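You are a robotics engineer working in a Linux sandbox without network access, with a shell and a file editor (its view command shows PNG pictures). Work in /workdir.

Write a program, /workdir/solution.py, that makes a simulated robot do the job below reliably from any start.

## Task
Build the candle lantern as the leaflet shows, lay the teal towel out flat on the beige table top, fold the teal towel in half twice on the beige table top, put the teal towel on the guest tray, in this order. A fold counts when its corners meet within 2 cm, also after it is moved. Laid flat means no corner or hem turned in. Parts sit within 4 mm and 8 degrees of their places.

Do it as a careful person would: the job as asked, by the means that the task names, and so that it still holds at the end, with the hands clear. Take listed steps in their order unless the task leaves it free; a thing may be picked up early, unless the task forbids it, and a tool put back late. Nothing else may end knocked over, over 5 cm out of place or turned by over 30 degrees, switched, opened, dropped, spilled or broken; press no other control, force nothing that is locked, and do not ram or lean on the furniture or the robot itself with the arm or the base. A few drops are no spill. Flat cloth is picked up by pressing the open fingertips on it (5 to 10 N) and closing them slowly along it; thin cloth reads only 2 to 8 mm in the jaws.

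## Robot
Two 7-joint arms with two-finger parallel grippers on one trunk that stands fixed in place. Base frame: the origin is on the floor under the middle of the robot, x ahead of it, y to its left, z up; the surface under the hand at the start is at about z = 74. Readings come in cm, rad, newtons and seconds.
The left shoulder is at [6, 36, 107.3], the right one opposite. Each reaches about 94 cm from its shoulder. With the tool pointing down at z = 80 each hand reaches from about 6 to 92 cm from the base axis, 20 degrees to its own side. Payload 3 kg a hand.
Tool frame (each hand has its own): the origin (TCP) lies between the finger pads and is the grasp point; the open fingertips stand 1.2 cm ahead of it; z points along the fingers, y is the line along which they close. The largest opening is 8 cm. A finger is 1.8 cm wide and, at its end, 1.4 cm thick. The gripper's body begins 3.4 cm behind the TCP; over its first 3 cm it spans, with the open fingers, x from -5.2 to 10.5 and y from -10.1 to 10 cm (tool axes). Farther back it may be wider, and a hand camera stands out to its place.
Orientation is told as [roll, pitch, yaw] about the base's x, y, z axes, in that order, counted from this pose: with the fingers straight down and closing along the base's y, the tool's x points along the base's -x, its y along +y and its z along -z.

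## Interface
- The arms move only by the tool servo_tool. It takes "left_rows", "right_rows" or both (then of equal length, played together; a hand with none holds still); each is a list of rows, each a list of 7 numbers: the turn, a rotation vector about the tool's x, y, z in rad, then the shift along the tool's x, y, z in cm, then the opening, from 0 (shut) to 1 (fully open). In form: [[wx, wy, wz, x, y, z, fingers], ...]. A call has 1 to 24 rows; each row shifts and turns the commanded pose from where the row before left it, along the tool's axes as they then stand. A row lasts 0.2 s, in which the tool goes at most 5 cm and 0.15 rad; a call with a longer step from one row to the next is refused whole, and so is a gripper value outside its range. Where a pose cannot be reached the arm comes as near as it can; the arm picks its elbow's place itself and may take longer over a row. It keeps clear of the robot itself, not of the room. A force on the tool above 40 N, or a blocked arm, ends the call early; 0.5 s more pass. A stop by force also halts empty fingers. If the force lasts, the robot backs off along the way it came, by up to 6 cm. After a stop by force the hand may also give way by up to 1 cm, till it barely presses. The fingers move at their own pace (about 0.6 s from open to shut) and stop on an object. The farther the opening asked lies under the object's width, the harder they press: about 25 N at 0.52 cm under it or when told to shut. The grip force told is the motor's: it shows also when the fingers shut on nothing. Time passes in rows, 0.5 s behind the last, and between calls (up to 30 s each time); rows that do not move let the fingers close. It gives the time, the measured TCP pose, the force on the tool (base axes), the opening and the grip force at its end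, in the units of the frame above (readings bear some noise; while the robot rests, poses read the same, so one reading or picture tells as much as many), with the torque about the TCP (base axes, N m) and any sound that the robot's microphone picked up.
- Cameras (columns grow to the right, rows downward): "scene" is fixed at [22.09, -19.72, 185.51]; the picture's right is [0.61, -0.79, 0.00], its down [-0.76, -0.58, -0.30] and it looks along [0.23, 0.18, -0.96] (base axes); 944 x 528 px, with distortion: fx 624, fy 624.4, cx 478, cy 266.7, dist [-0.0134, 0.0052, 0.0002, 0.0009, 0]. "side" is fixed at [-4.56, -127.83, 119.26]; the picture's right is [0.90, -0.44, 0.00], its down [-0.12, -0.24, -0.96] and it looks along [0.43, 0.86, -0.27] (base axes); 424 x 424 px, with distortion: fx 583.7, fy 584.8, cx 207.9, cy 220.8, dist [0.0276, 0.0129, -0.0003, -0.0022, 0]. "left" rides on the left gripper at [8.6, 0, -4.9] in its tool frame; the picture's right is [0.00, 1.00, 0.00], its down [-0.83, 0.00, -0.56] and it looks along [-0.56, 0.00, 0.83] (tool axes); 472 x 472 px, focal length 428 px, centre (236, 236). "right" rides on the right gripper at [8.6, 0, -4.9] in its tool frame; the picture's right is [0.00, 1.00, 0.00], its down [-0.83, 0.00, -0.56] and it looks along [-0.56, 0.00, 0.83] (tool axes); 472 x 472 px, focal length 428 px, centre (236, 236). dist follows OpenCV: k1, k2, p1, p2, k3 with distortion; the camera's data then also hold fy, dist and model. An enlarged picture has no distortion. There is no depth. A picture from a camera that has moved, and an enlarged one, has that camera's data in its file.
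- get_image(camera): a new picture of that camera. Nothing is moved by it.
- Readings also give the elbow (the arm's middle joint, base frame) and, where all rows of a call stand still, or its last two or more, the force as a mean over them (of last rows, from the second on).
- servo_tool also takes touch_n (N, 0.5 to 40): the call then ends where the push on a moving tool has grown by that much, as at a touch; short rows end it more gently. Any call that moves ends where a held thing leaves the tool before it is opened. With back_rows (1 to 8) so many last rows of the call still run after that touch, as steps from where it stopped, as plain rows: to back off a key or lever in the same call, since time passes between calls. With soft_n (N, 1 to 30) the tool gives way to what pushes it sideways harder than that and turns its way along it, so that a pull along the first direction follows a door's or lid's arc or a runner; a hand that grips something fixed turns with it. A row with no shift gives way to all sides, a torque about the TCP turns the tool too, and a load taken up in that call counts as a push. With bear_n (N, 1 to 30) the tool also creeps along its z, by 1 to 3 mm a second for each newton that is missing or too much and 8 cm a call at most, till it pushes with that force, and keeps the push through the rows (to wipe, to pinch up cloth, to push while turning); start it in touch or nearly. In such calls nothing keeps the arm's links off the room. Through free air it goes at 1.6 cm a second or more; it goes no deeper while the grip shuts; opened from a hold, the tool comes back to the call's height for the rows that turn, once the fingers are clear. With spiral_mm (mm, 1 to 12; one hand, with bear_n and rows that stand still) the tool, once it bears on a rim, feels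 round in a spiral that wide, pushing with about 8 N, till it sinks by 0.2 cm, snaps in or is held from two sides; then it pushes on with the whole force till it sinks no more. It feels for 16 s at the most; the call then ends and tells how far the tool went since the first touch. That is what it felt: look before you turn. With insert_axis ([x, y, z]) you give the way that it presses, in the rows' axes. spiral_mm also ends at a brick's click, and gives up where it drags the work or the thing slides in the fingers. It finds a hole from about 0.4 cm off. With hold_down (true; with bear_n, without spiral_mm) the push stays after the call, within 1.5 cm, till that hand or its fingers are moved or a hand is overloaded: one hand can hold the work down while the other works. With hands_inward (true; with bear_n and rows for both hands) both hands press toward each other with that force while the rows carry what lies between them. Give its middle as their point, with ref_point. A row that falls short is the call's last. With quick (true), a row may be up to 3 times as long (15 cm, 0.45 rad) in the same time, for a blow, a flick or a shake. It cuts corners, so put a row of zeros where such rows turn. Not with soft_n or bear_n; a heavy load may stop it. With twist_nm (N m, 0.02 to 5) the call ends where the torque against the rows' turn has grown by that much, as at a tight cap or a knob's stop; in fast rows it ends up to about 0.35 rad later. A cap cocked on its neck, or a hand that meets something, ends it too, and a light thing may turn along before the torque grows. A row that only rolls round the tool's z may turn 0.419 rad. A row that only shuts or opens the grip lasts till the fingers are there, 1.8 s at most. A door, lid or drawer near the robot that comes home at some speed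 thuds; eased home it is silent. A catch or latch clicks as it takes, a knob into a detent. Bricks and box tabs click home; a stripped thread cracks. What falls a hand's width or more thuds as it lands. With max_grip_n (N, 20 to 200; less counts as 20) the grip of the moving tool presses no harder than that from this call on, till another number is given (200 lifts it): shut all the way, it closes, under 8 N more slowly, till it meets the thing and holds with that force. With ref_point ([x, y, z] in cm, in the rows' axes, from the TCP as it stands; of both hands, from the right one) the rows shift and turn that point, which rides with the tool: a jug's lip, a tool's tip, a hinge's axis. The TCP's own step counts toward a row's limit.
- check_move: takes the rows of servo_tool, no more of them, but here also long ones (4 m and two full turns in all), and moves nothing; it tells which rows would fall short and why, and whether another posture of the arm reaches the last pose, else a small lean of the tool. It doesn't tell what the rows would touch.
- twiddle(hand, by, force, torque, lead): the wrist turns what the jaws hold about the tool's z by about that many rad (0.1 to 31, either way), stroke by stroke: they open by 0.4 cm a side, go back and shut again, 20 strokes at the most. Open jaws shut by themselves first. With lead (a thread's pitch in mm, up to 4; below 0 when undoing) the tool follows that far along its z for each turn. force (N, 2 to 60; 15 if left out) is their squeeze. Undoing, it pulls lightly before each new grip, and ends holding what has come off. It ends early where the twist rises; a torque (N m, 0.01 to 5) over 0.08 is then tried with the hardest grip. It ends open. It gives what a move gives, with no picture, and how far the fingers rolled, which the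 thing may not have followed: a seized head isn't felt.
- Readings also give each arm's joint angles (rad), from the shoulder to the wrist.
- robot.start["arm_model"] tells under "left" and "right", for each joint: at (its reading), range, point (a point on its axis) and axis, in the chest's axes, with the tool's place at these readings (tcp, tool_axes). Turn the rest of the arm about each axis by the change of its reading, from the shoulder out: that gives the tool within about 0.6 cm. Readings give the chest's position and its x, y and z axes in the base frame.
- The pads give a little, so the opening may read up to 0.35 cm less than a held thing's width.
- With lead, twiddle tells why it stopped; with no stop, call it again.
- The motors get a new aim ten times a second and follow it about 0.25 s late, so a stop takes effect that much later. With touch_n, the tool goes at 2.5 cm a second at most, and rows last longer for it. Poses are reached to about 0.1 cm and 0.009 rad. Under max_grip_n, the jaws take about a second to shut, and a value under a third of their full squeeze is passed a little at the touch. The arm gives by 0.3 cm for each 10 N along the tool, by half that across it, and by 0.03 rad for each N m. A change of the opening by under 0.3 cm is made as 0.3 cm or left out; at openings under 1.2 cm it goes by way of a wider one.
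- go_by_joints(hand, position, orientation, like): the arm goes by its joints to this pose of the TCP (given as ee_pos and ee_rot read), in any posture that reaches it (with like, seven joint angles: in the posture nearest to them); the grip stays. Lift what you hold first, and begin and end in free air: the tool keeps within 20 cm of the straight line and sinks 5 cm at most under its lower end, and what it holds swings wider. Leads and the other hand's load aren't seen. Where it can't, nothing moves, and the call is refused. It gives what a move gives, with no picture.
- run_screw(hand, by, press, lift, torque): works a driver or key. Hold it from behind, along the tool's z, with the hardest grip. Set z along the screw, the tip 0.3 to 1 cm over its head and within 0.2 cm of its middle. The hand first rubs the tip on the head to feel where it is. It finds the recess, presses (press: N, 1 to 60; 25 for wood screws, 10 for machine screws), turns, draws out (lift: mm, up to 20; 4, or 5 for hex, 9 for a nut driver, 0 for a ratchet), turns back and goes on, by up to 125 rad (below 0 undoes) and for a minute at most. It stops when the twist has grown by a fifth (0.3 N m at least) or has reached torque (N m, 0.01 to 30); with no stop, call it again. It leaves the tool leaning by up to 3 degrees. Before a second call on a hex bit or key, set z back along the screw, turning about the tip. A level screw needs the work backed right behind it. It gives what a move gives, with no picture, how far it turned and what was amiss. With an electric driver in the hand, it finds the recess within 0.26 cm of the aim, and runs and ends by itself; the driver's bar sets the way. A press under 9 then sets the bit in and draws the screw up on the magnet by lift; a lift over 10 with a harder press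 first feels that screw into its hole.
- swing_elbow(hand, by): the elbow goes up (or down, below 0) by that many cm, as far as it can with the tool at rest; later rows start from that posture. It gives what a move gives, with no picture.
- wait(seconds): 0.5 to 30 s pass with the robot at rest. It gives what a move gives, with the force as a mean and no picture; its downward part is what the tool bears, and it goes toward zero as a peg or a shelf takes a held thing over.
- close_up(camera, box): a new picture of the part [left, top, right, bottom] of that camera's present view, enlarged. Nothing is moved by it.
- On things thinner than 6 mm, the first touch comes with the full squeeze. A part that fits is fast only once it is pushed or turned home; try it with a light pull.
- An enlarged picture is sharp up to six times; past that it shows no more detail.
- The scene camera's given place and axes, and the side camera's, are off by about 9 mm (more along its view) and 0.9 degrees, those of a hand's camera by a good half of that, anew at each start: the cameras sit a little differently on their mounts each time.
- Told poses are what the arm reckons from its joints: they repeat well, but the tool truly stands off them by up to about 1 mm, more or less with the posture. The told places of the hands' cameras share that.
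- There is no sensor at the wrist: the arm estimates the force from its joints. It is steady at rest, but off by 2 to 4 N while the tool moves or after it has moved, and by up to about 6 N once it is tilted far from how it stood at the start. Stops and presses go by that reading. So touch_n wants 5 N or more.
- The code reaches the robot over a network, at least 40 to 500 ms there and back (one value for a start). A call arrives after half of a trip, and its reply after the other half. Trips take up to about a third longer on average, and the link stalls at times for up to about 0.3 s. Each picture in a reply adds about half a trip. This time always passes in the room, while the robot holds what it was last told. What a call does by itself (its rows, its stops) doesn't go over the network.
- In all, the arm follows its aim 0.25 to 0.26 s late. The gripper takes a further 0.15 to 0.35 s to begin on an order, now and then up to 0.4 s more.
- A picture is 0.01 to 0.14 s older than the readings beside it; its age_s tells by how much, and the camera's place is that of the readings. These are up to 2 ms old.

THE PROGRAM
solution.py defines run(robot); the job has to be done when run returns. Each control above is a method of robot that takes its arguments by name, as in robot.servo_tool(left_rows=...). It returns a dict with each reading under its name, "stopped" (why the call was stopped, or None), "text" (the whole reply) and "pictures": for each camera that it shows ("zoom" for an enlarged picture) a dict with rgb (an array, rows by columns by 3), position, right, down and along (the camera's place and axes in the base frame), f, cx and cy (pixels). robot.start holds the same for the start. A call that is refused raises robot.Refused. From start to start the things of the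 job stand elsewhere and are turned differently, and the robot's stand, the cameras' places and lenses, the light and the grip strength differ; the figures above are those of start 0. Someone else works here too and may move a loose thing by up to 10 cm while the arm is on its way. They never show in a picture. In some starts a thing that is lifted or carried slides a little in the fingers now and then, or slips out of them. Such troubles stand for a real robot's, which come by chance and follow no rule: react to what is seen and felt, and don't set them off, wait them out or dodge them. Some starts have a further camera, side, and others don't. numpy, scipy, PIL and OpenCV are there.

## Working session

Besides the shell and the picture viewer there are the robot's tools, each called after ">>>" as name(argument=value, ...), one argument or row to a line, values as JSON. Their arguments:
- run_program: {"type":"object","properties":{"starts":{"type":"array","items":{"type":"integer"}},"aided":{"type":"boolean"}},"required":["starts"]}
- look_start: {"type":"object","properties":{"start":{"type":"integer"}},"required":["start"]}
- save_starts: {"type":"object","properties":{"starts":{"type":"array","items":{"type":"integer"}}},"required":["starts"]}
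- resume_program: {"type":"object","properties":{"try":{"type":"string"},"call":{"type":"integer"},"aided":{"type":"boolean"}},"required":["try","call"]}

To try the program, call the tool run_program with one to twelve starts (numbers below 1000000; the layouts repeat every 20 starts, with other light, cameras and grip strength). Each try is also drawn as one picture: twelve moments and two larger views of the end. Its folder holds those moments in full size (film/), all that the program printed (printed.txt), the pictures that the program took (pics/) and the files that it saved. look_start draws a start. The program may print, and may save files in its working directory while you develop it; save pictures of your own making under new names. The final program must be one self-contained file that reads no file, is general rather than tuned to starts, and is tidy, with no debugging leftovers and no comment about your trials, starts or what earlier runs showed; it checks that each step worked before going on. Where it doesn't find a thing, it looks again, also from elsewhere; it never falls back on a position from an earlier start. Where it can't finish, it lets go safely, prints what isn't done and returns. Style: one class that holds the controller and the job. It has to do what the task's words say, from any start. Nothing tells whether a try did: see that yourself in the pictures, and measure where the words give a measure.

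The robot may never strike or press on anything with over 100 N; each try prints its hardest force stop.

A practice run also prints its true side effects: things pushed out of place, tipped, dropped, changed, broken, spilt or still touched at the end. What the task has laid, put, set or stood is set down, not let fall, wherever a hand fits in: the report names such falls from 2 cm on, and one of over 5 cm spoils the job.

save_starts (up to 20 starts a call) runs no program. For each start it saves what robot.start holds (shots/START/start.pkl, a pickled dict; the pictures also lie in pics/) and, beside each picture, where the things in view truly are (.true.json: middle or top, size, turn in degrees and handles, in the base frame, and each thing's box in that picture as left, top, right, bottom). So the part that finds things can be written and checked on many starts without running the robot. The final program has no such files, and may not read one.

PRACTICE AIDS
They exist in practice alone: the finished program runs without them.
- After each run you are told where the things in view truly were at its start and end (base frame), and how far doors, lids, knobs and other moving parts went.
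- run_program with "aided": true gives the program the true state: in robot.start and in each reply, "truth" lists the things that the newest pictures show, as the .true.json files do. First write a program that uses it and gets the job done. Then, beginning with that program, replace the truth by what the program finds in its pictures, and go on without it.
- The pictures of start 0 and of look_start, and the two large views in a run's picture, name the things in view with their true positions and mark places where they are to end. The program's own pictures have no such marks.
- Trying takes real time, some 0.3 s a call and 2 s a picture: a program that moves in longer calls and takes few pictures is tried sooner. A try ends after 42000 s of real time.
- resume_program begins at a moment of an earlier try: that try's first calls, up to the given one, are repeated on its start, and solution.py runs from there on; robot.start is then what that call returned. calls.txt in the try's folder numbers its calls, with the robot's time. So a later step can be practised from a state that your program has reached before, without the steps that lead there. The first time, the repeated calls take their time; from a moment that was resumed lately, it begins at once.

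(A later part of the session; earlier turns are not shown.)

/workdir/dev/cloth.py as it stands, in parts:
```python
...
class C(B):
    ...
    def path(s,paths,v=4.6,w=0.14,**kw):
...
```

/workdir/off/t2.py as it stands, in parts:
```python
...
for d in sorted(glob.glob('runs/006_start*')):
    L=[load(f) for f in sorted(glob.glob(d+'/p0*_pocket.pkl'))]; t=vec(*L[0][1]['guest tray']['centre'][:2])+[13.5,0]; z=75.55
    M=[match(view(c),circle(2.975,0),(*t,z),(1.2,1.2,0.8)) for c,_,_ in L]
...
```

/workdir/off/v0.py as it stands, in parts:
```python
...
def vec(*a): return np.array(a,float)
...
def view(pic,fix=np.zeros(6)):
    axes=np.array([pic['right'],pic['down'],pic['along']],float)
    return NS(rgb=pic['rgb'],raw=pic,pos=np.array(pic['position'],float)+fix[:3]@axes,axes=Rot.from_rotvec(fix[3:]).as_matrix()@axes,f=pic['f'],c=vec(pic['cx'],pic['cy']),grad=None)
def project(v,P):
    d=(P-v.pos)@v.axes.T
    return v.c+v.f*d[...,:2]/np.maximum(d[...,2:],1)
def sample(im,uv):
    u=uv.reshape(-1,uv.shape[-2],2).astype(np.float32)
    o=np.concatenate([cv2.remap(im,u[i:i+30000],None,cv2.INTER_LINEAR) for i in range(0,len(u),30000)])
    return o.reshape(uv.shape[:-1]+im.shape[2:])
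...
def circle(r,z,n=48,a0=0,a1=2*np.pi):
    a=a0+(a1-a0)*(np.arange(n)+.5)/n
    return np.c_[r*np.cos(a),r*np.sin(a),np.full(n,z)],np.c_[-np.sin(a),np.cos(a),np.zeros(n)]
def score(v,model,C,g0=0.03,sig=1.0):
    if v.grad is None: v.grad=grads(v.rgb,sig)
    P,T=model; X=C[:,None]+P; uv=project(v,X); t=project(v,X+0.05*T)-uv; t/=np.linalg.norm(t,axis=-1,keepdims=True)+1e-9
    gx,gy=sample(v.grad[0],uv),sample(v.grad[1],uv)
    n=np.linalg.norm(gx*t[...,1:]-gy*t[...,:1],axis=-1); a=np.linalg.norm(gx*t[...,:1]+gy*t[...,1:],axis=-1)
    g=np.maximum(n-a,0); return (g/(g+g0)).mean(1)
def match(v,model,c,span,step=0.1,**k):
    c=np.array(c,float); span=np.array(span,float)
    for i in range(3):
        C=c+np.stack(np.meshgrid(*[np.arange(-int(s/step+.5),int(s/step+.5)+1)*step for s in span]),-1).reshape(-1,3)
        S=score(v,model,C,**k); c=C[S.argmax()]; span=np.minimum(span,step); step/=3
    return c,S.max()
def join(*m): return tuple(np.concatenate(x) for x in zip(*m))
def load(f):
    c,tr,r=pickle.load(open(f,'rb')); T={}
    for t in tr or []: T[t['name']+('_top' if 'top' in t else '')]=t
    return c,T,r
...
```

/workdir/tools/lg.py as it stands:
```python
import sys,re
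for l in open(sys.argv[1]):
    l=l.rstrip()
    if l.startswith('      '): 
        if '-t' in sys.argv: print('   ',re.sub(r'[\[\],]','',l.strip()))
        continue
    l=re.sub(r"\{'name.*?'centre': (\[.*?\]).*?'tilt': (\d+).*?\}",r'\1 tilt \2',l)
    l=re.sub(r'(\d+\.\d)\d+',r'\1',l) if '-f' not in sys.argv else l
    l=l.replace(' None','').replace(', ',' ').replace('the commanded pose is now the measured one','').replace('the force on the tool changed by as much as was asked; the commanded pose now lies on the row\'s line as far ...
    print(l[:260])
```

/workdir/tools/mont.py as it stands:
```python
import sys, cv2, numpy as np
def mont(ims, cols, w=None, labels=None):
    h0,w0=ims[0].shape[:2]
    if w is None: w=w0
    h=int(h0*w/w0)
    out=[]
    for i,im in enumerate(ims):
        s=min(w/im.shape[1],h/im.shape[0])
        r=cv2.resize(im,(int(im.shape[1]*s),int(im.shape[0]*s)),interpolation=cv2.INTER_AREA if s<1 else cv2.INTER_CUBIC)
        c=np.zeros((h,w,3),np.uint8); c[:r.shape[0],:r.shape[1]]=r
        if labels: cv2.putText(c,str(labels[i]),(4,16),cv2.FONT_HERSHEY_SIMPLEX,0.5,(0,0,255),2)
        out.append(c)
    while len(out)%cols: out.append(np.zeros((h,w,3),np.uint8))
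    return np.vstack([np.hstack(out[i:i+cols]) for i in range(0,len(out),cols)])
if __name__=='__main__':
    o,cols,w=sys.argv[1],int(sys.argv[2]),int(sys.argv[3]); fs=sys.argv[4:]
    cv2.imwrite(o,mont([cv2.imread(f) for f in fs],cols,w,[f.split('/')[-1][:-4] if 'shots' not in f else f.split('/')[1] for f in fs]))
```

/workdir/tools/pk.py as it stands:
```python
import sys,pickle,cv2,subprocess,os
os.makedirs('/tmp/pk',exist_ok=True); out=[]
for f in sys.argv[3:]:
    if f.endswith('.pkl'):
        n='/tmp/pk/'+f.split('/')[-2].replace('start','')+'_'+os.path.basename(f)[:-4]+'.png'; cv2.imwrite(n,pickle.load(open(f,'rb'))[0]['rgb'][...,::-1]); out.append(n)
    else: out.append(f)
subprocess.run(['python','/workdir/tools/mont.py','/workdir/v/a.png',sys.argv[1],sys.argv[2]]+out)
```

View /workdir/v/b.png

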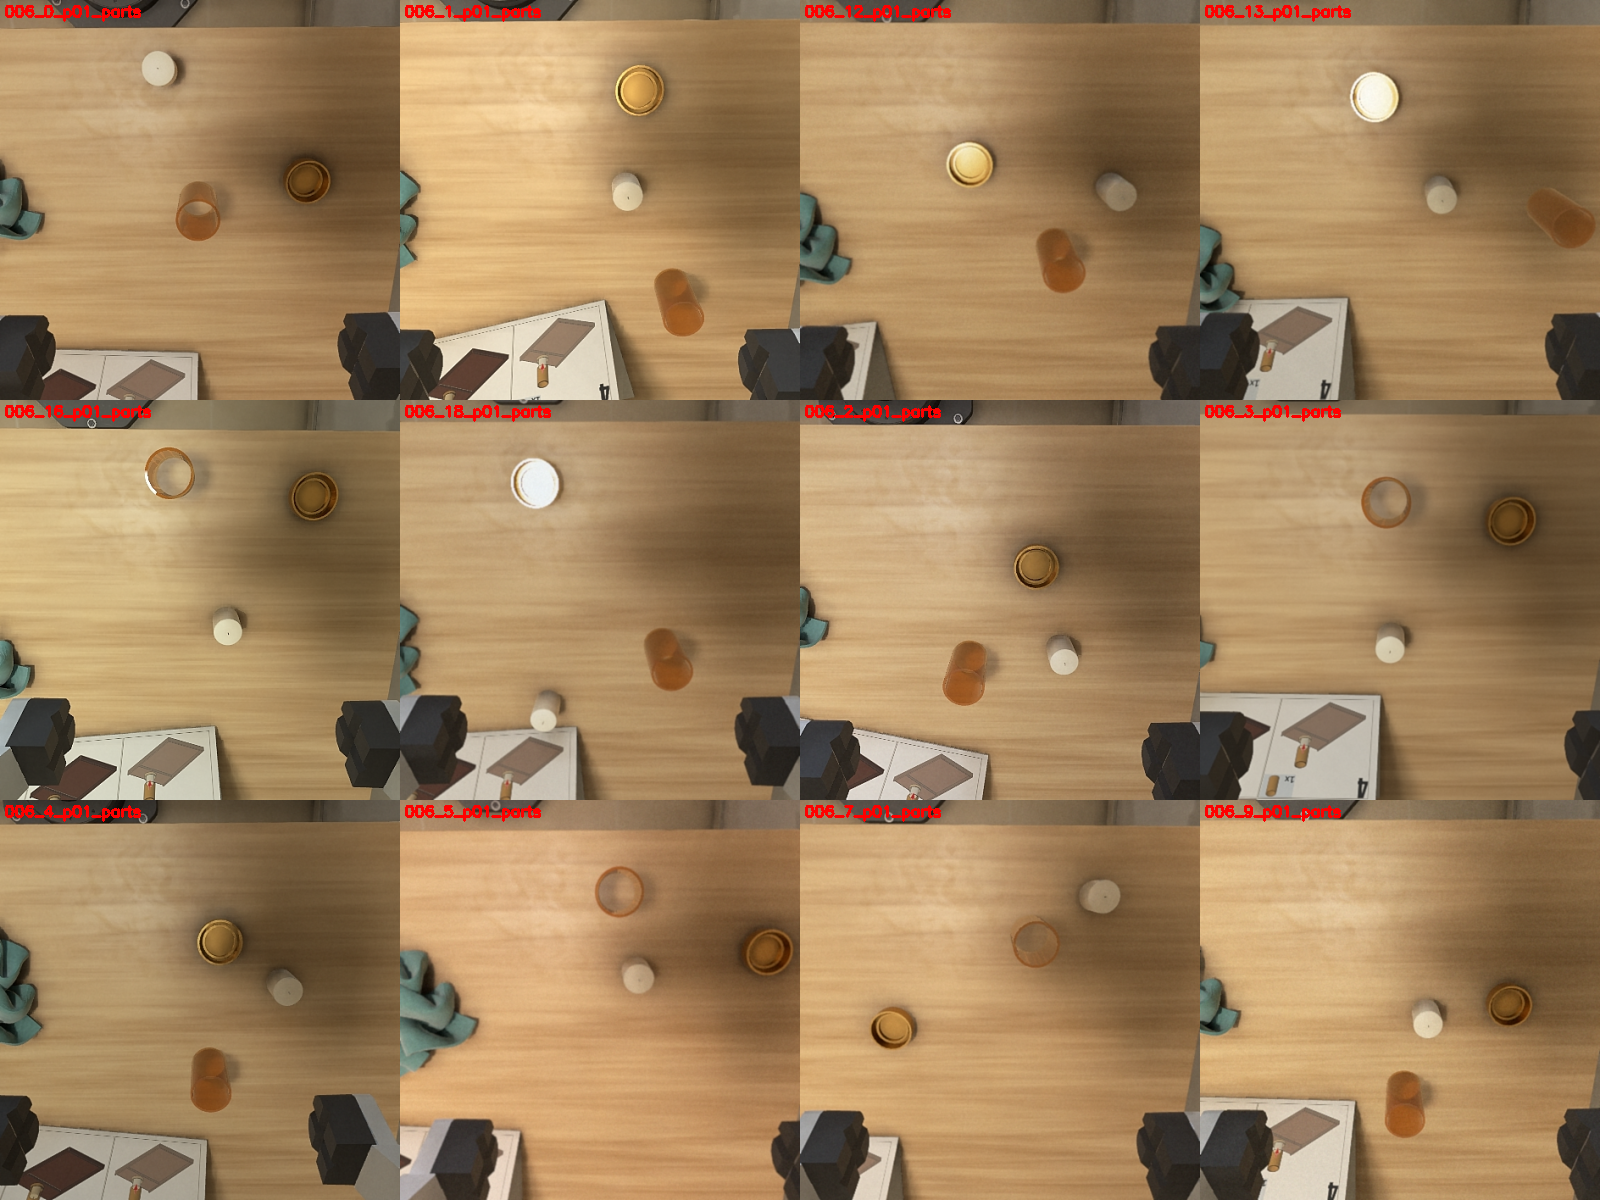

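View /workdir/v/a.png

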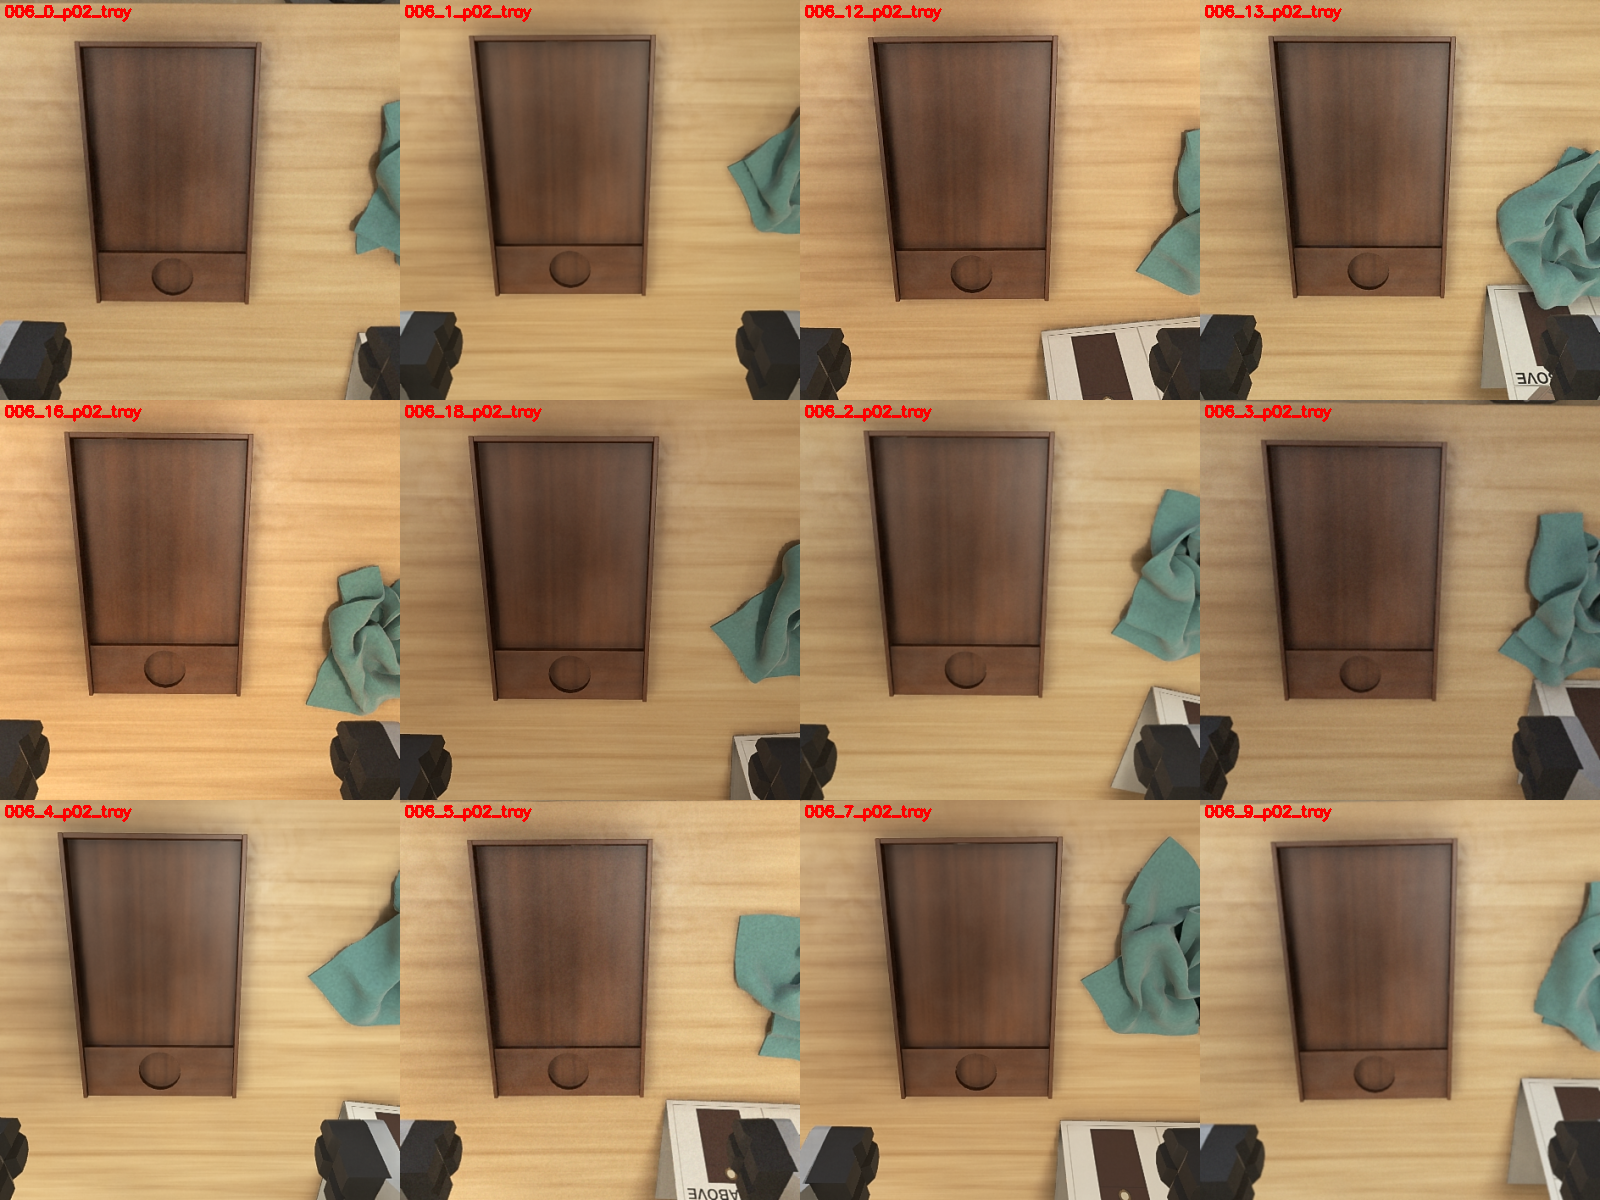

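```bash
cd /workdir; cat > off/lay.py <<'E'
import json,glob,pickle,numpy as np
for i in range(20):
    T={}
    for f in glob.glob(f'shots/{i}/pics/*.true.json'):
        for t in json.load(open(f))['things']: T[t['name']+('_top' if 'top' in t else '')]=t
    s=pickle.load(open(f'shots/{i}/start.pkl','rb'))
    g=lambda n:np.round(T[n]['centre'][:2],0).astype(int).tolist() if n in T else None
    print(i,'tab',T.get('beige table top_top',{}).get('top',[0,0])[:2],'leaf',g('leaflet'),T.get('leaflet',{}).get('yaw'),'cup',g('brass candle cup'),'can',g('votive candle'),'chi',g('amber glass chimney'),'tow',g('teal towel'),'L',np.round(s['left_ee_pos']).astype(int).tolist(),'R',np.round(s['right_ee_pos']).astype(int).tolist(),list(s['pictures'])[3:])
E
python off/lay.py
cat > off/t3.py <<'E'
exec(open('off/v0.py').read())
import time
np.set_printoptions(suppress=True,linewidth=200,precision=2)
N={'cup':'brass candle cup','candle':'votive candle','chimney':'amber glass chimney'}
G={'cup':join(circle(2.9,2.2,32),circle(2.65,2.2,32)),'candle':circle(1.83,5.4,32),'chimney':join(circle(2.6,8.4,32))}
for d in sorted(glob.glob('runs/006_start*')):
    c,T,r=load(d+'/p01_parts.pkl'); v=view(c); x0,y0=r['left_ee_pos'][:2]; t0=time.time()
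    X,Y=np.meshgrid(np.arange(25,85,0.2),np.arange(0,60,0.2),indexing='ij'); C=np.c_[X.ravel(),Y.ravel(),np.full(X.size,74)]
    out=[]
    for n in N:
        S=score(v,G[n],C,g0=0.02,sig=1.0); t=vec(*T[N[n]]['centre'][:2]); near=np.linalg.norm(C[:,:2]-t,axis=1)<2
        out.append(f"{n} {S[near].max():.2f} {C[near][S[near].argmax()][:2]-t} other {S[~near].max():.2f}")
    print(d[-7:],*out,round(time.time()-t0,1),sep=' | ')
E
python off/t3.py
```

```text
0 tab [63.4, -14.0] leaf [84, 0] -92.0 cup [47, 36] can [33, 18] chi [50, 22] tow [50, -12] L [61, 14, 102] R [54, -37, 106] ['side']
1 tab [63.4, -9.0] leaf [81, 10] -75.0 cup [36, 32] can [49, 30] chi [64, 38] tow [49, -8] L [64, 20, 100] R [53, -29, 105] ['side']
2 tab [58.4, -4.0] leaf [76, 7] -103.0 cup [41, 36] can [52, 40] chi [54, 27] tow [46, -5] L [63, 29, 107] R [49, -20, 100] ['side']
3 tab [73.4, -9.0] leaf [85, 3] -91.0 cup [51, 41] can [66, 26] chi [48, 26] tow [64, -11] L [56, 17, 107] R [53, -22, 107] ['side']
4 tab [58.4, 1.0] leaf [76, 14] -96.0 cup [38, 38] can [44, 46] chi [56, 36] tow [42, 2] L [51, 32, 101] R [52, -20, 102] ['side']
5 tab [73.4, -4.0] leaf [90, -3] -93.0 cup [53, 52] can [56, 35] chi [46, 33] tow [61, 0] L [55, 20, 104] R [61, -26, 102] ['side']
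6 tab [73.4, -4.0] leaf [88, 13] -79.0 cup [66, 37] can [69, 22] chi [48, 29] tow [64, 0] L [57, 17, 103] R [65, -24, 103] ['side']
7 tab [68.4, -4.0] leaf [88, -5] -91.0 cup [60, 17] can [42, 44] chi [47, 36] tow [54, -10] L [62, 24, 98] R [56, -28, 108] ['side']
8 tab [58.4, 1.0] leaf [77, 6] -101.0 cup [32, 20] can [56, 39] chi [46, 52] tow [46, 3] L [48, 27, 108] R [54, -16, 103] ['side']
9 tab [68.4, -9.0] leaf [81, -1] -92.0 cup [56, 42] can [58, 30] chi [70, 27] tow [54, -8] L [51, 21, 106] R [46, -27, 98] ['side']
10 tab [68.4, -14.0] leaf [84, -2] -86.0 cup [50, 29] can [41, 12] chi [62, 31] tow [63, -12] L [60, 17, 106] R [55, -31, 106] ['side']
11 tab [68.4, 1.0] leaf [88, 5] -85.0 cup [45, 34] can [58, 26] chi [75, 36] tow [55, 2] L [56, 29, 101] R [54, -14, 106] ['side']
12 tab [68.4, -4.0] leaf [87, -6] -84.0 cup [50, 28] can [54, 47] chi [62, 40] tow [60, -2] L [64, 25, 105] R [52, -20, 100] ['side']
13 tab [78.4, 1.0] leaf [91, 5] -89.0 cup [52, 31] can [64, 39] chi [66, 54] tow [74, -2] L [53, 35, 101] R [63, -14, 105] ['side']
14 tab [78.4, -14.0] leaf None None cup [54, 29] can [72, 34] chi [70, 24] tow [70, -19] L [64, 23, 104] R [59, -33, 100] ['side']
15 tab [73.4, 1.0] leaf [91, -2] -96.0 cup [53, 33] can [59, 41] chi [72, 34] tow [57, -4] L [55, 33, 103] R [63, -15, 102] ['side']
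16 tab [68.4, -4.0] leaf [88, 14] -84.0 cup [41, 46] can [58, 36] chi [39, 29] tow [64, -6] L [54, 26, 107] R [51, -16, 104] ['side']
17 tab [68.4, 1.0] leaf [87, 6] -75.0 cup [72, 50] can [50, 44] chi [74, 34] tow [59, 0] L [52, 36, 101] R [61, -13, 108] ['side']
18 tab [73.4, -14.0] leaf [93, -2] -86.0 cup [46, 14] can [78, 14] chi [68, 31] tow [65, -14] L [56, 15, 98] R [56, -30, 101] ['side']
19 tab [63.4, -9.0] leaf [78, 0] -102.0 cup [56, 22] can [42, 37] chi [40, 23] tow [55, -3] L [61, 13, 108] R [45, -29, 108] ['side']
_start0 | cup 0.87 [-0.  -0.3] other 0.77 | candle 0.89 [ 0.2 -0.4] other 0.74 | chimney 0.85 [-0.  -0.1] other 0.83 | 2.9
_start1 | cup 0.85 [-0.4 -0.3] other 0.67 | candle 0.86 [-0.4 -0.3] other 0.70 | chimney 0.75 [-0.1  0.1] other 0.86 | 2.2
start12 | cup 0.85 [-0.5 -0.3] other 0.59 | candle 0.75 [-0.5 -0.5] other 0.64 | chimney 0.69 [-0.1 -0.3] other 0.84 | 2.5
start13 | cup 0.80 [-0.   0.3] other 0.61 | candle 0.85 [-0.1  0. ] other 0.56 | chimney 0.68 [-0.1  0.2] other 0.93 | 2.5
start16 | cup 0.83 [ 0.3 -0.2] other 0.81 | candle 0.89 [-0.3  0. ] other 0.85 | chimney 0.84 [0.2 0.2] other 0.80 | 2.7
start18 | cup 0.80 [-0.5  0.6] other 0.59 | candle 0.86 [-1.3  0.2] other 0.59 | chimney 0.71 [-0.7 -0.1] other 0.87 | 2.7
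_start2 | cup 0.84 [-0.4  0.3] other 0.69 | candle 0.89 [-0.2  0.1] other 0.80 | chimney 0.77 [-0.1  0.2] other 0.79 | 2.7
_start3 | cup 0.85 [-1.   0.1] other 0.80 | candle 0.89 [-0.9  0. ] other 0.74 | chimney 0.88 [-1.  0.] other 0.83 | 2.5
_start4 | cup 0.81 [-0.6 -0.7] other 0.70 | candle 0.87 [-0.7 -1. ] other 0.79 | chimney 0.76 [-0.7 -0.7] other 0.76 | 2.5
_start5 | cup 0.88 [0.4 1.1] other 0.81 | candle 0.86 [0.3 1.2] other 0.74 | chimney 0.89 [0.5 1.2] other 0.84 | 2.3
_start7 | cup 0.84 [-0.7  0.2] other 0.74 | candle 0.83 [-0.1 -0.4] other 0.73 | chimney 0.81 [-0.1 -0.1] other 0.87 | 2.3
_start9 | cup 0.84 [-0.7  0. ] other 0.73 | candle 0.89 [-0.9  0.1] other 0.72 | chimney 0.79 [-0.7  0.2] other 0.82 | 2.3
```

```bash
cd /workdir; python tools/pk.py 4 400 runs/006_start0/p1[2345]* runs/006_start0/p1[789]* runs/006_start0/p20* runs/006_start0/p2[2345]*; python tools/lg.py runs/006_start5/log.txt | head -32 | cut -c1-200
```

```text
variant (5 1 2 1 1 0)
[26.4] grip cup | L [53.1 52.3 76.2] 5.6 [-0.3 1.2 -1.6] | R [50.3 -32.0 109.9] 8.0 [0.9 0.5 -0.4]
relay ((5.8) ([44.4 18. ]))
[30.0] carried [44.3 18.0 85.1] tilt 0 | L [44.3 17.9 86.3] 5.6 [0.5 1.1 -1.6] | R [50.3 -32.0 109.9] 8.0 [0.0 1.7 1.8]
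[34.2] down | L [44.3 18.0 76.2] 5.6 [-1.7 0.5 1.9] | R [50.3 -32.0 109.9] 8.0 [0.2 1.1 0.7] row 6 (left hand): TOUCH
[48.5] grip cup | L [50.4 31.9 109.9] 8.0 [-1.0 -0.7 -0.1] | R [44.2 18.0 76.3] 5.6 [0.5 0.7 1.3]
[53.4] carried [75.9 -38.5 90.1] tilt 0 | L [50.4 31.9 109.9] 8.0 [-1.5 -0.9 -0.9] | R [75.9 -38.5 91.3] 5.5 [1.2 3.6 0.3]
[59.1] seated cup dz 0.6 | L [50.4 31.9 109.9] 8.0 [-1.6 -1.6 -0.5] | R [74.0 -38.5 76.9] 5.5 [0.3 -1.3 0.4] row 6 (right hand): TOUCH
[74.0 -38.5 75.7] tilt 0 [ 73.9 -38.5]
[71.6] grip candle | L [55.9 35.3 78.1] 3.7 [-0.3 1.4 -0.1] | R [65.8 -34.4 99.9] 7.9 [0.2 0.3 0.1]
relay ((5.8) ([44.4 18. ]))
[75.1] carried [44.5 18.0 86.7] tilt 0 | L [44.4 17.9 88.1] 3.7 [-0.3 0.6 -1.3] | R [65.8 -34.4 99.9] 7.9 [-0.1 -0.2 -0.8]
[79.4] down | L [44.4 17.9 78.1] 3.7 [-0.3 -0.7 2.4] | R [65.8 -34.4 99.9] 7.9 [0.0 -0.4 -1.6] row 6 (left hand): TOUCH
[93.0] grip candle | L [50.4 32.0 109.9] 8.0 [0.5 -1.5 -0.1] | R [44.5 18.1 78.1] 3.7 [1.4 2.6 1.2]
[97.9] carried [76.0 -38.4 91.6] tilt 0 | L [50.4 32.0 109.9] 8.0 [0.1 -0.9 -0.3] | R [76.0 -38.3 93.1] 3.7 [0.4 1.1 -0.9]
[103.7] seated candle dz 1.0 | L [50.4 32.0 109.9] 8.0 [-1.0 -0.2 0.1] | R [74.0 -38.3 79.2] 3.7 [-0.1 -0.5 2.3] row 9 (right hand): TOUCH
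[74.1 -38.4 77.7] tilt 0 [ 73.9 -38.5]
[117.1] grip chimney | L [45.8 32.8 80.7] 5.1 [0.3 1.5 0.2] | R [66.0 -34.4 99.9] 7.9 [1.5 1.0 2.1]
relay ((7.8) ([44.4 20. ]))
[119.6] carried [44.4 20.0 88.3] tilt 0 | L [44.4 20.0 90.7] 5.1 [0.6 1.7 -0.4] | R [66.0 -34.4 99.9] 7.9 [-0.1 0.5 0.6]
[123.8] down | L [44.5 20.0 80.7] 5.1 [0.8 -0.1 0.4] | R [66.0 -34.4 99.9] 7.9 [0.5 0.8 0.5] row 6 (left hand): TOUCH
[136.9] grip chimney | L [50.4 32.0 110.0] 8.0 [0.2 -0.1 -0.7] | R [44.3 20.0 80.7] 5.0 [0.5 0.1 0.9]
[141.9] carried [76.0 -38.3 93.2] tilt 0 | L [50.4 32.0 110.0] 8.0 [-0.4 0.0 -0.9] | R [76.0 -38.3 95.7] 5.0 [-1.0 1.4 0.5]
[149.4] seated chimney dz 0.9 | L [50.4 32.0 110.0] 8.0 [-0.5 -0.1 -0.8] | R [74.0 -38.3 81.7] 5.0 [0.3 -0.7 0.5] row 18 (right hand): TOUCH
[74.1 -38.3 79.2] tilt 0 [ 73.9 -38.5]
[154.9] lantern real 403 | L [50.4 32.0 110.0] 8.0 [-0.2 -0.3 -0.4] | R [65.9 -34.4 99.9] 7.9 [0.3 -1.5 0.5]
[158.1] heap area 410 real 411 | L [50.4 32.0 110.0] 8.0 [0.3 0.9 -1.0] | R [49.0 2.1 124.2] 7.9 [-0.7 -0.9 0.1]
[164.0] first area 145 real 424 | L [63.4 11.0 89.9] 8.0 [0.0 1.4 -0.7] | R [50.4 -31.9 110.0] 7.9 [2.0 0.2 0.6]
[169.5] pinched 3.0 | L [64.4 11.1 76.0] 0.0 [-1.7 -0.3 6.9] | R [50.4 -31.9 110.0] 7.9 [1.7 -1.4 0.0]
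[171.5] lifted | L [64.3 11.3 78.1] 0.0 [1.5 1.2 0.4] | R [50.4 -31.9 110.0] 7.9 [2.2 -1.0 0.1]
[174.9] first area 341 real 490 | L [63.8 12.5 89.6] 8.0 [-0.4 0.3 -2.1] | R [50.4 -31.9 110.0] 7.9 [0.4 -0.9 1.1]
[181.6] pinched 4.2 | L [65.0 10.4 76.0] 0.3 [-1.5 -0.2 6.7] | R [50.4 -31.9 110.0] 7.9 [-0.1 0.8 2.3]
```

View /workdir/v/a.png

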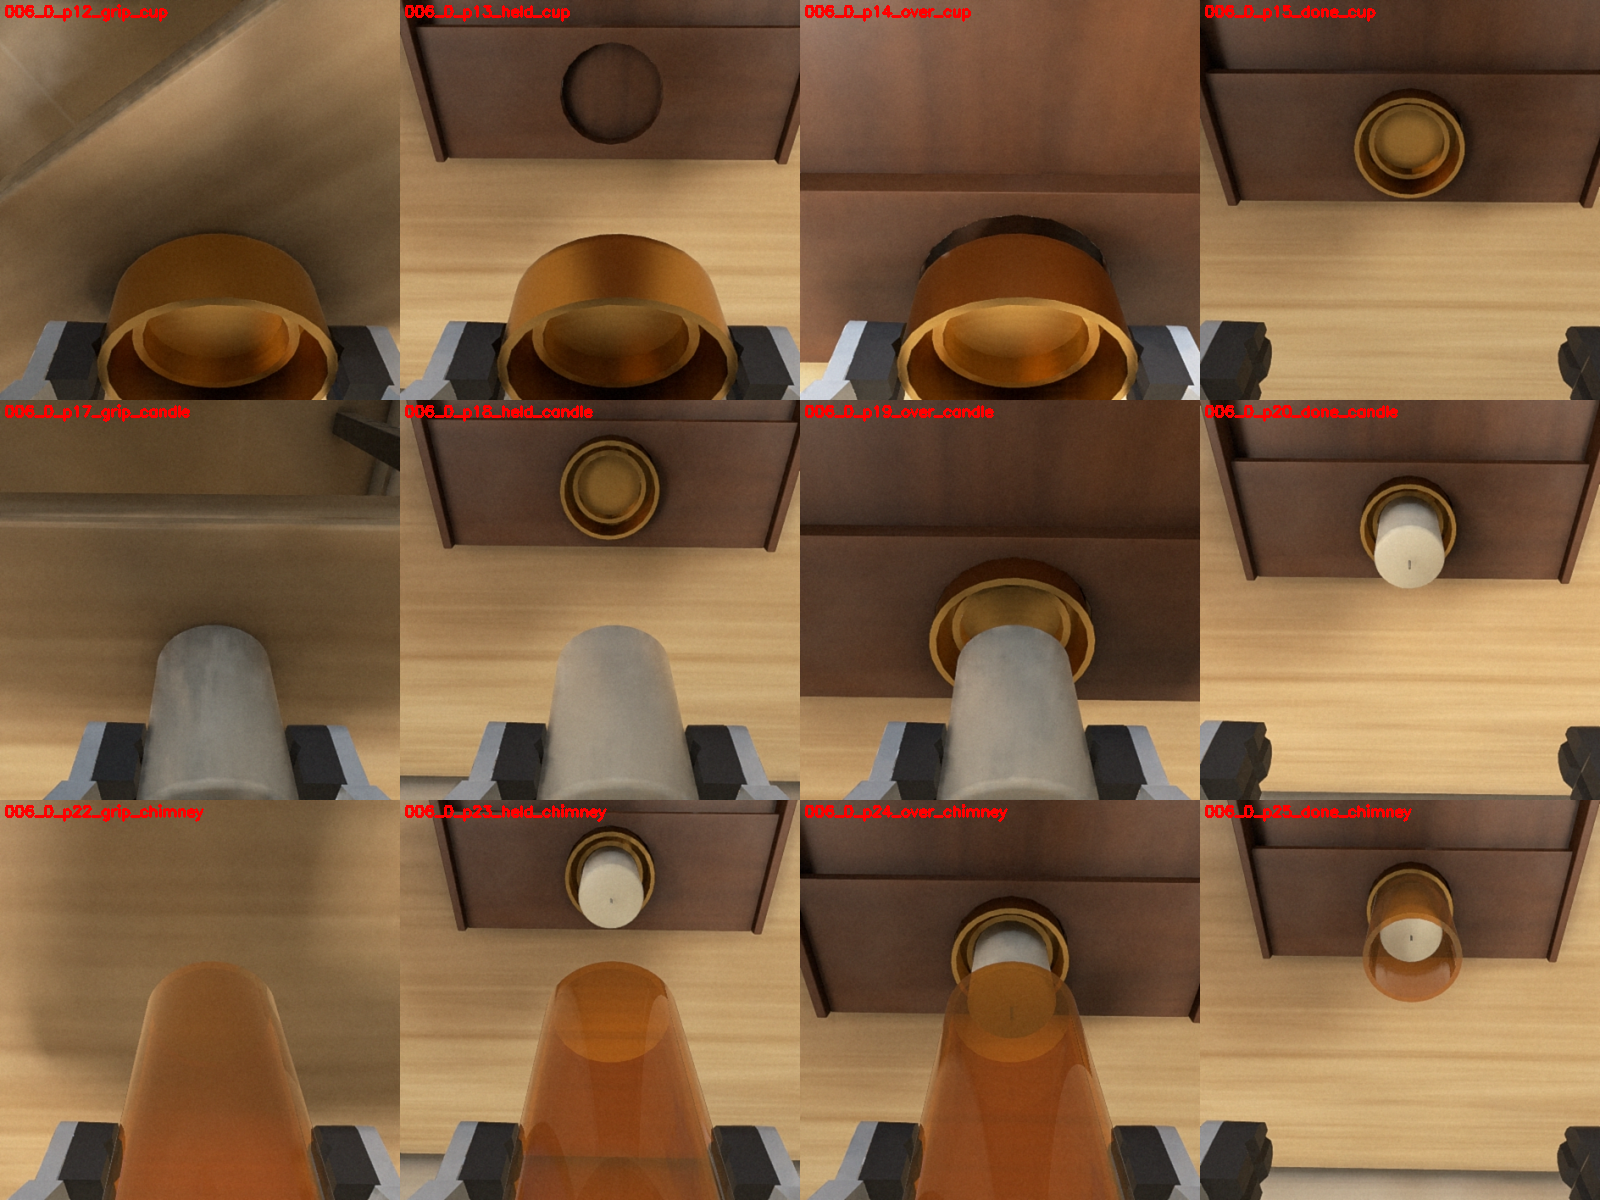

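```bash
cd /workdir; cat > off/t4.py <<'E'
exec(open('off/v0.py').read())
from scipy import ndimage
np.set_printoptions(suppress=True,linewidth=200,precision=2)
N={'cup':'brass candle cup','candle':'votive candle','chimney':'amber glass chimney'}
FIX=pickle.load(open('off/fix.pkl','rb'))
R0=np.diag([-1.,1,-1])
G={'cup':(2.9,2.2),'candle':(1.85,5.4),'chimney':(2.6,8.5)}
for n in N:
  for tag in ('hover','done'):
    acc=[]
    for d in FIX:
        for f in sorted(glob.glob(d+f'/p*_{tag}_{n}.pkl')):
            c,T,r=load(f)
            if np.linalg.norm(vec(*r['right_ee_pos'])-c['position'])>11 or N[n] not in T: continue
            t=vec(*T[N[n]]['centre'][:2],74+(0 if tag=='hover' else {'cup':.6,'candle':1,'chimney':1}[n]))
            if np.linalg.norm(t[:2]-r['right_ee_pos'][:2])>2 or T[N[n]]['tilt']>2: continue
            v=view(c,FIX[d][:6]); p,s=match(v,circle(*G[n]),t,(.6,.6,0)); R=Rot.from_euler('xyz',r['right_ee_rot']).as_matrix()@R0
            acc.append([*(R.T@(p-t))[:2],s])
    print(n,tag,len(acc),np.mean(acc,0),np.std(acc,0))
# held arcs in tool frame
for n in N:
  rr=G[n][0]; gz={'cup':2.3,'candle':4.2,'chimney':6.8}[n]
  for d in FIX:
    o=[]
    for tag in ('grip','held','over'):
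        for f in sorted(glob.glob(d+f'/p*_{tag}_{n}.pkl')):
            c,T,r=load(f)
            if np.linalg.norm(vec(*r['right_ee_pos'])-c['position'])>11: continue
            R=Rot.from_euler('xyz',r['right_ee_rot']).as_matrix()@R0; tcp=vec(*r['right_ee_pos']); a=math.atan2(R[1,0],R[0,0])
            v=view(c,FIX[d][:6]); m=circle(rr,0,48,a-1.15,a+1.15)
            p,s=match(v,m,tcp-[0,0,gz],(.6,.6,0),sig=1.3); p2,s2=match(v,m,tcp-[0,0,gz],(.6,.6,.6),sig=1.3)
            t=vec(*T[N[n]]['centre'])-[0,0,G[n][1]/2] if N[n] in T else tcp*np.nan
            o.append(f"{(R.T@(p-tcp))[:2]} {s:.2f} z{(R.T@(p2-tcp))[2]-gz:+.2f} T{(R.T@(t-tcp))[:2]}")
    print(n,d[-2:],*o,sep=' | ')
E
python off/t4.py
```

```text
cup hover 8 [ 0.12 -0.02  0.75] [0.11 0.1  0.03]
cup done 8 [0.13 0.01 0.93] [0.08 0.1  0.01]
candle hover 8 [0.27 0.   0.54] [0.07 0.12 0.03]
candle done 6 [ 0.25 -0.06  0.84] [0.06 0.07 0.01]
chimney hover 7 [0.13 0.03 0.81] [0.11 0.1  0.03]
chimney done 6 [ 0.13 -0.01  0.81] [0.08 0.08 0.01]
cup | t0 | [ 0.03 -0.19] 0.77 z-0.18 T[0.02 0.03] | [ 0.07 -0.14] 0.89 z-0.03 T[-0.03  0.09] | [ 0.1  -0.19] 0.83 z+0.70 T[ 0.05 -0.  ]
cup | t1 | [0.55 0.27] 0.15 z+0.08 T[ 1.18 13.43] | [0.37 0.49] 0.17 z-0.56 T[29.77 75.41] | [0.51 0.13] 0.54 z+0.43 T[27.82 75.4 ]
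cup | 12 | [ 0.27 -0.3 ] 0.13 z-0.40 T[0.14 9.75] | [ 0.31 -0.13] 0.16 z-0.71 T[26.48 65.81] | [0.4  0.01] 0.48 z+0.43 T[24.69 65.64]
cup | 13 | [ 0.4  -0.06] 0.76 z+0.23 T[ 0.2  -0.06] | [ 0.35 -0.05] 0.89 z+0.11 T[ 0.24 -0.03] | [ 0.43 -0.04] 0.83 z+0.37 T[ 0.22 -0.03]
cup | 16 | [-0.1  -0.08] 0.74 z-0.56 T[0.15 0.05] | [-0.13 -0.1 ] 0.85 z-0.43 T[ 0.2  -0.08] | [-0.16 -0.1 ] 0.80 z-0.29 T[ 0.17 -0.08]
cup | 18 | [-0.34  0.02] 0.78 z+0.38 T[-0.32  0.01] | [-0.32  0.03] 0.91 z+0.10 T[-0.33  0.07] | [-0.36  0.05] 0.85 z+0.73 T[-0.33  0.06]
cup | t2 | [-0.01  0.15] 0.78 z-0.33 T[0.08 0.09] | [0.   0.13] 0.85 z-0.13 T[0.04 0.13] | [ 0.54 -0.1 ] 0.89 z+0.13 T[-0.1   0.06]
cup | t3 | [ 0.03 -0.07] 0.72 z-0.12 T[-0.09 -0.02] | [ 0.02 -0.08] 0.88 z-0.04 T[ 0.02 -0.06] | [ 0.02 -0.05] 0.84 z+0.62 T[-0.04 -0.03]
cup | t4 | [ 0.58 -0.3 ] 0.13 z+0.63 T[ 1.4  17.88] | [0.17 0.22] 0.17 z+0.10 T[13.18 69.44] | [0.27 0.07] 0.46 z+0.52 T[11.39 69.37]
cup | t5 | [-0.04  0.02] 0.77 z-0.08 T[-0.02 -0.03] | [-0.02 -0.  ] 0.90 z+0.03 T[0.04 0.01] | [0.05 0.06] 0.87 z+0.57 T[0.04 0.02]
cup | t7 | [ 0.02 -0.09] 0.74 z-0.22 T[ 0.13 -0.06] | [ 0.01 -0.1 ] 0.89 z-0.13 T[ 0.21 -0.09] | [ 0.08 -0.04] 0.84 z+0.27 T[ 0.28 -0.09]
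cup | t9 | [-0.1   0.11] 0.74 z-0.43 T[-0.14 -0.11] | [-0.13  0.11] 0.87 z-0.33 T[ 0.04 -0.06] | [-0.08  0.14] 0.83 z-0.27 T[-0.02 -0.1 ]
candle | t0 | [-0.03 -0.17] 0.84 z-0.27 T[-0.03  0.04] | [-0.03 -0.17] 0.64 z-0.23 T[-0.04 -0.01] | [-0.04 -0.14] 0.87 z-0.43 T[-0.14 -0.03]
candle | t1 | [-0.47 -0.45] 0.30 z+0.14 T[-0.19  0.7 ] | [0.32 0.75] 0.14 z+0.68 T[-14.56   7.17] | [0.36 0.64] 0.13 z+0.47 T[-14.56   7.17]
candle | 12 | [-0.05  0.05] 0.84 z-0.14 T[-0.03 -0.01] | [-0.09  0.04] 0.71 z-0.10 T[-0.01  0.01] | [-0.09  0.  ] 0.71 z-0.07 T[-0.06 -0.02]
candle | 13 | [ 0.02 -0.04] 0.84 z-0.36 T[-0.04 -0.01] | [ 0.13 -0.09] 0.67 z-0.27 T[0.05 0.  ] | [-0.05 -0.09] 0.83 z-0.41 T[ 0.01 -0.07]
candle | 16 | [-0.03 -0.12] 0.82 z-0.38 T[-0.04  0.04] | [-0.04 -0.06] 0.71 z-0.19 T[-0.05 -0.04] | [-0.07 -0.08] 0.86 z-0.22 T[-0.04 -0.06]
candle | 18 | [-0.29  0.01] 0.83 z-0.10 T[-0.3  -0.02] | [-0.23  0.04] 0.69 z+0.21 T[-0.28  0.05] | [-0.3   0.06] 0.88 z-0.03 T[-0.28  0.07]
candle | t2 | [ 0.36 -0.27] 0.19 z-0.32 T[1.12 2.49] | [-0.31 -0.02] 0.17 z-0.48 T[21.19 58.22] | [-0.48 -0.48] 0.19 z+0.74 T[19.35 58.14]
candle | t3 | [ 0.01 -0.08] 0.80 z-0.12 T[-0.   -0.01] | [-0.03 -0.14] 0.66 z-0.37 T[-0.02 -0.13] | [ 0.05 -0.13] 0.87 z-0.44 T[ 0.09 -0.09]
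candle | t4 | [-0.4  -0.31] 0.34 z-0.59 T[1.7  6.68] | [0.29 0.56] 0.18 z+0.63 T[8.7  2.04] | [0.3  0.61] 0.17 z+0.42 T[8.79 2.06]
candle | t5 | [-0.05  0.01] 0.82 z-0.17 T[-0.08 -0.02] | [-0.02 -0.02] 0.70 z-0.07 T[ 0.03 -0.05] | [0.02 0.  ] 0.85 z-0.18 T[-0.03  0.01]
candle | t7 | [-0.31 -0.01] 0.82 z-0.47 T[-0.18 -0.02] | [0.23 0.64] 0.16 z+0.69 T[0.21 1.66] | [-0.2 -0.4] 0.15 z+0.50 T[27.63 54.76]
candle | t9 | [-0.4  -0.11] 0.22 z+0.10 T[ 0.58 12.99] | [ 0.39 -0.26] 0.19 z-0.23 T[12.11 78.5 ] | [ 0.68 -0.5 ] 0.28 z+0.63 T[10.16 78.36]
chimney | t0 | [ 0.07 -0.14] 0.54 z-0.23 T[-0.01  0.09] | [ 0.04 -0.16] 0.83 z+0.60 T[-0.05  0.06] | [ 0.04 -0.15] 0.76 z-0.62 T[-0.15  0.05]
chimney | t1
chimney | 12
chimney | 13 | [ 0.14 -0.06] 0.58 z-0.20 T[ 0.   -0.02] | [0.2  0.01] 0.81 z+0.70 T[0.01 0.02] | [ 0.15 -0.08] 0.76 z+0.12 T[ 0.06 -0.05]
chimney | 16 | [0.39 0.31] 0.17 z-0.52 T[ 3.93 11.2 ] | [-0.14  0.38] 0.14 z+0.68 T[31.87 67.27] | [-0.39  0.17] 0.37 z+0.73 T[29.9  67.26]
chimney | 18 | [-0.04  0.09] 0.56 z-0.28 T[-0.06 -0.02] | [-0.05  0.14] 0.81 z+0.63 T[-0.08  0.07] | [-0.02  0.08] 0.78 z-0.24 T[0.01 0.02]
chimney | t2 | [0.1  0.07] 0.54 z-0.33 T[0.11 0.11] | [0.14 0.09] 0.82 z+0.61 T[-0.07  0.04] | [0.1  0.04] 0.66 z-0.07 T[-0.16  0.02]
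chimney | t3 | [-0.23  0.61] 0.17 z+0.37 T[2.56 8.65] | [-0.12  0.54] 0.13 z+0.59 T[27.78 69.06] | [-0.28 -0.55] 0.32 z+0.73 T[25.79 69.04]
chimney | t4
chimney | t5 | [0.1  0.01] 0.54 z-0.13 T[ 0.   -0.01] | [0.07 0.  ] 0.82 z+0.63 T[0.02 0.06] | [0.03 0.04] 0.75 z+0.07 T[0.   0.09]
chimney | t7 | [-0.04  0.05] 0.58 z-0.62 T[ 0.01 -0.01] | [-0.02  0.05] 0.84 z+0.18 T[0.08 0.  ] | [-0.08 -0.01] 0.60 z-0.44 T[ 0.1  -0.02]
chimney | t9 | [0.37 0.28] 0.63 z-0.32 T[-0.   -0.03] | [0.35 0.11] 0.83 z+0.64 T[ 0.19 -0.14] | [0.32 0.06] 0.64 z+0.11 T[ 0.17 -0.16]
```

```bash
cd /workdir; cat > off/t5.py <<'E'
exec(open('off/v0.py').read())
np.set_printoptions(suppress=True,linewidth=200,precision=2)
def tint(rgb):
    L=np.log(cv2.GaussianBlur(rgb.astype(np.float32),(0,0),0.8)+8); return np.stack([L[...,0]-L[...,1],L[...,2]-L[...,1],L[...,1]],-1)
def patch(v,t,x,y,z=74,r=1.5):
    P=np.array([[x+a,y+b,z] for a in np.linspace(-r,r,7) for b in np.linspace(-r,r,7)]); uv=project(v,P)
    if uv.min()<0 or uv.max()>471: return np.full(3,np.nan)
    return np.median(sample(t,uv[None])[0],0)
ims=[]
for d in sorted(glob.glob('runs/006_start*')):
    o=[]
    for f in ('p01_parts','p02_tray'):
        c,T,r=load(d+f'/{f}.pkl'); v=view(c); t=tint(c['rgb'])
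        k=(t[...,0]>0.05)&(t[...,1]<-0.25)&(t[...,2]>np.percentile(t[...,2],50)); w=np.median(t[k],0); u=t-w; o.append(w)
        a,b,l=u[...,0],u[...,1],u[...,2]
        im=c['rgb'][...,::-1].copy()//2
        im[a<-0.36]=(255,255,0); im[(a>=-0.36)&(b-a>0.33)]=(255,255,255); im[(a+b>0.17)&(a>0.0)&(l<-0.45)]=(0,0,255); ims.append(im)
        if 'tray' in f:
            x,y=T['guest tray']['centre'][:2]; o+=[patch(v,u,x-12,y+6),patch(v,u,x,y),patch(v,u,x+13,y+6),np.median(u[a<-0.36],0)]
    print(d[-2:],*o)
import sys; sys.path.insert(0,'tools'); from mont import mont
cv2.imwrite('v/a.png',mont(ims,6,260))
E
python off/t5.py
```

```text
t0 [ 0.19 -0.33  5.08] [ 0.18 -0.33  5.17] [ 0.05  0.16 -0.59] [ 0.17  0.06 -0.97] [ 0.19  0.03 -0.8 ] [-0.44  0.24 -0.23]
t1 [ 0.19 -0.34  5.26] [ 0.19 -0.36  5.15] [ 0.05  0.17 -0.55] [ 0.16  0.06 -0.9 ] [ 0.18  0.03 -0.72] [-0.44  0.24 -0.28]
12 [ 0.2  -0.35  5.07] [ 0.21 -0.35  5.17] [ 0.04  0.16 -0.54] [ 0.16  0.05 -0.94] [ 0.18  0.02 -0.79] [-0.44  0.23 -0.17]
13 [ 0.19 -0.34  5.07] [ 0.17 -0.32  5.19] [ 0.03  0.17 -0.49] [ 0.16  0.06 -0.9 ] [ 0.18  0.02 -0.74] [-0.44  0.24 -0.24]
16 [ 0.15 -0.33  5.2 ] [ 0.24 -0.39  5.23] [ 0.03  0.18 -0.53] [ 0.16  0.06 -0.89] [ 0.18  0.03 -0.72] [-0.43  0.24 -0.24]
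18 [ 0.18 -0.31  5.09] [ 0.21 -0.35  5.02] [ 0.05  0.16 -0.56] [ 0.18  0.05 -0.95] [ 0.19  0.02 -0.79] [-0.44  0.24 -0.26]
t2 [ 0.18 -0.3   5.16] [ 0.18 -0.34  5.16] [ 0.05  0.17 -0.54] [ 0.17  0.05 -0.93] [ 0.19  0.02 -0.75] [-0.44  0.24 -0.21]
t3 [ 0.18 -0.32  5.07] [ 0.19 -0.3   5.01] [ 0.02  0.18 -0.54] [ 0.15  0.06 -0.9 ] [ 0.17  0.04 -0.75] [-0.45  0.25 -0.22]
t4 [ 0.18 -0.33  5.01] [ 0.16 -0.33  5.25] [ 0.02  0.19 -0.48] [ 0.15  0.07 -0.9 ] [ 0.17  0.04 -0.75] [-0.45  0.25 -0.21]
t5 [ 0.23 -0.34  5.18] [ 0.18 -0.33  5.23] [ 0.04  0.17 -0.57] [ 0.17  0.05 -0.94] [ 0.19  0.02 -0.76] [-0.44  0.24 -0.17]
t7 [ 0.21 -0.34  5.16] [ 0.2  -0.35  5.12] [ 0.04  0.16 -0.56] [ 0.16  0.06 -0.92] [ 0.18  0.03 -0.75] [-0.45  0.25 -0.21]
t9 [ 0.19 -0.33  5.19] [ 0.16 -0.3   5.2 ] [ 0.04  0.17 -0.55] [ 0.17  0.06 -0.92] [ 0.18  0.03 -0.76] [-0.42  0.23 -0.24]
```

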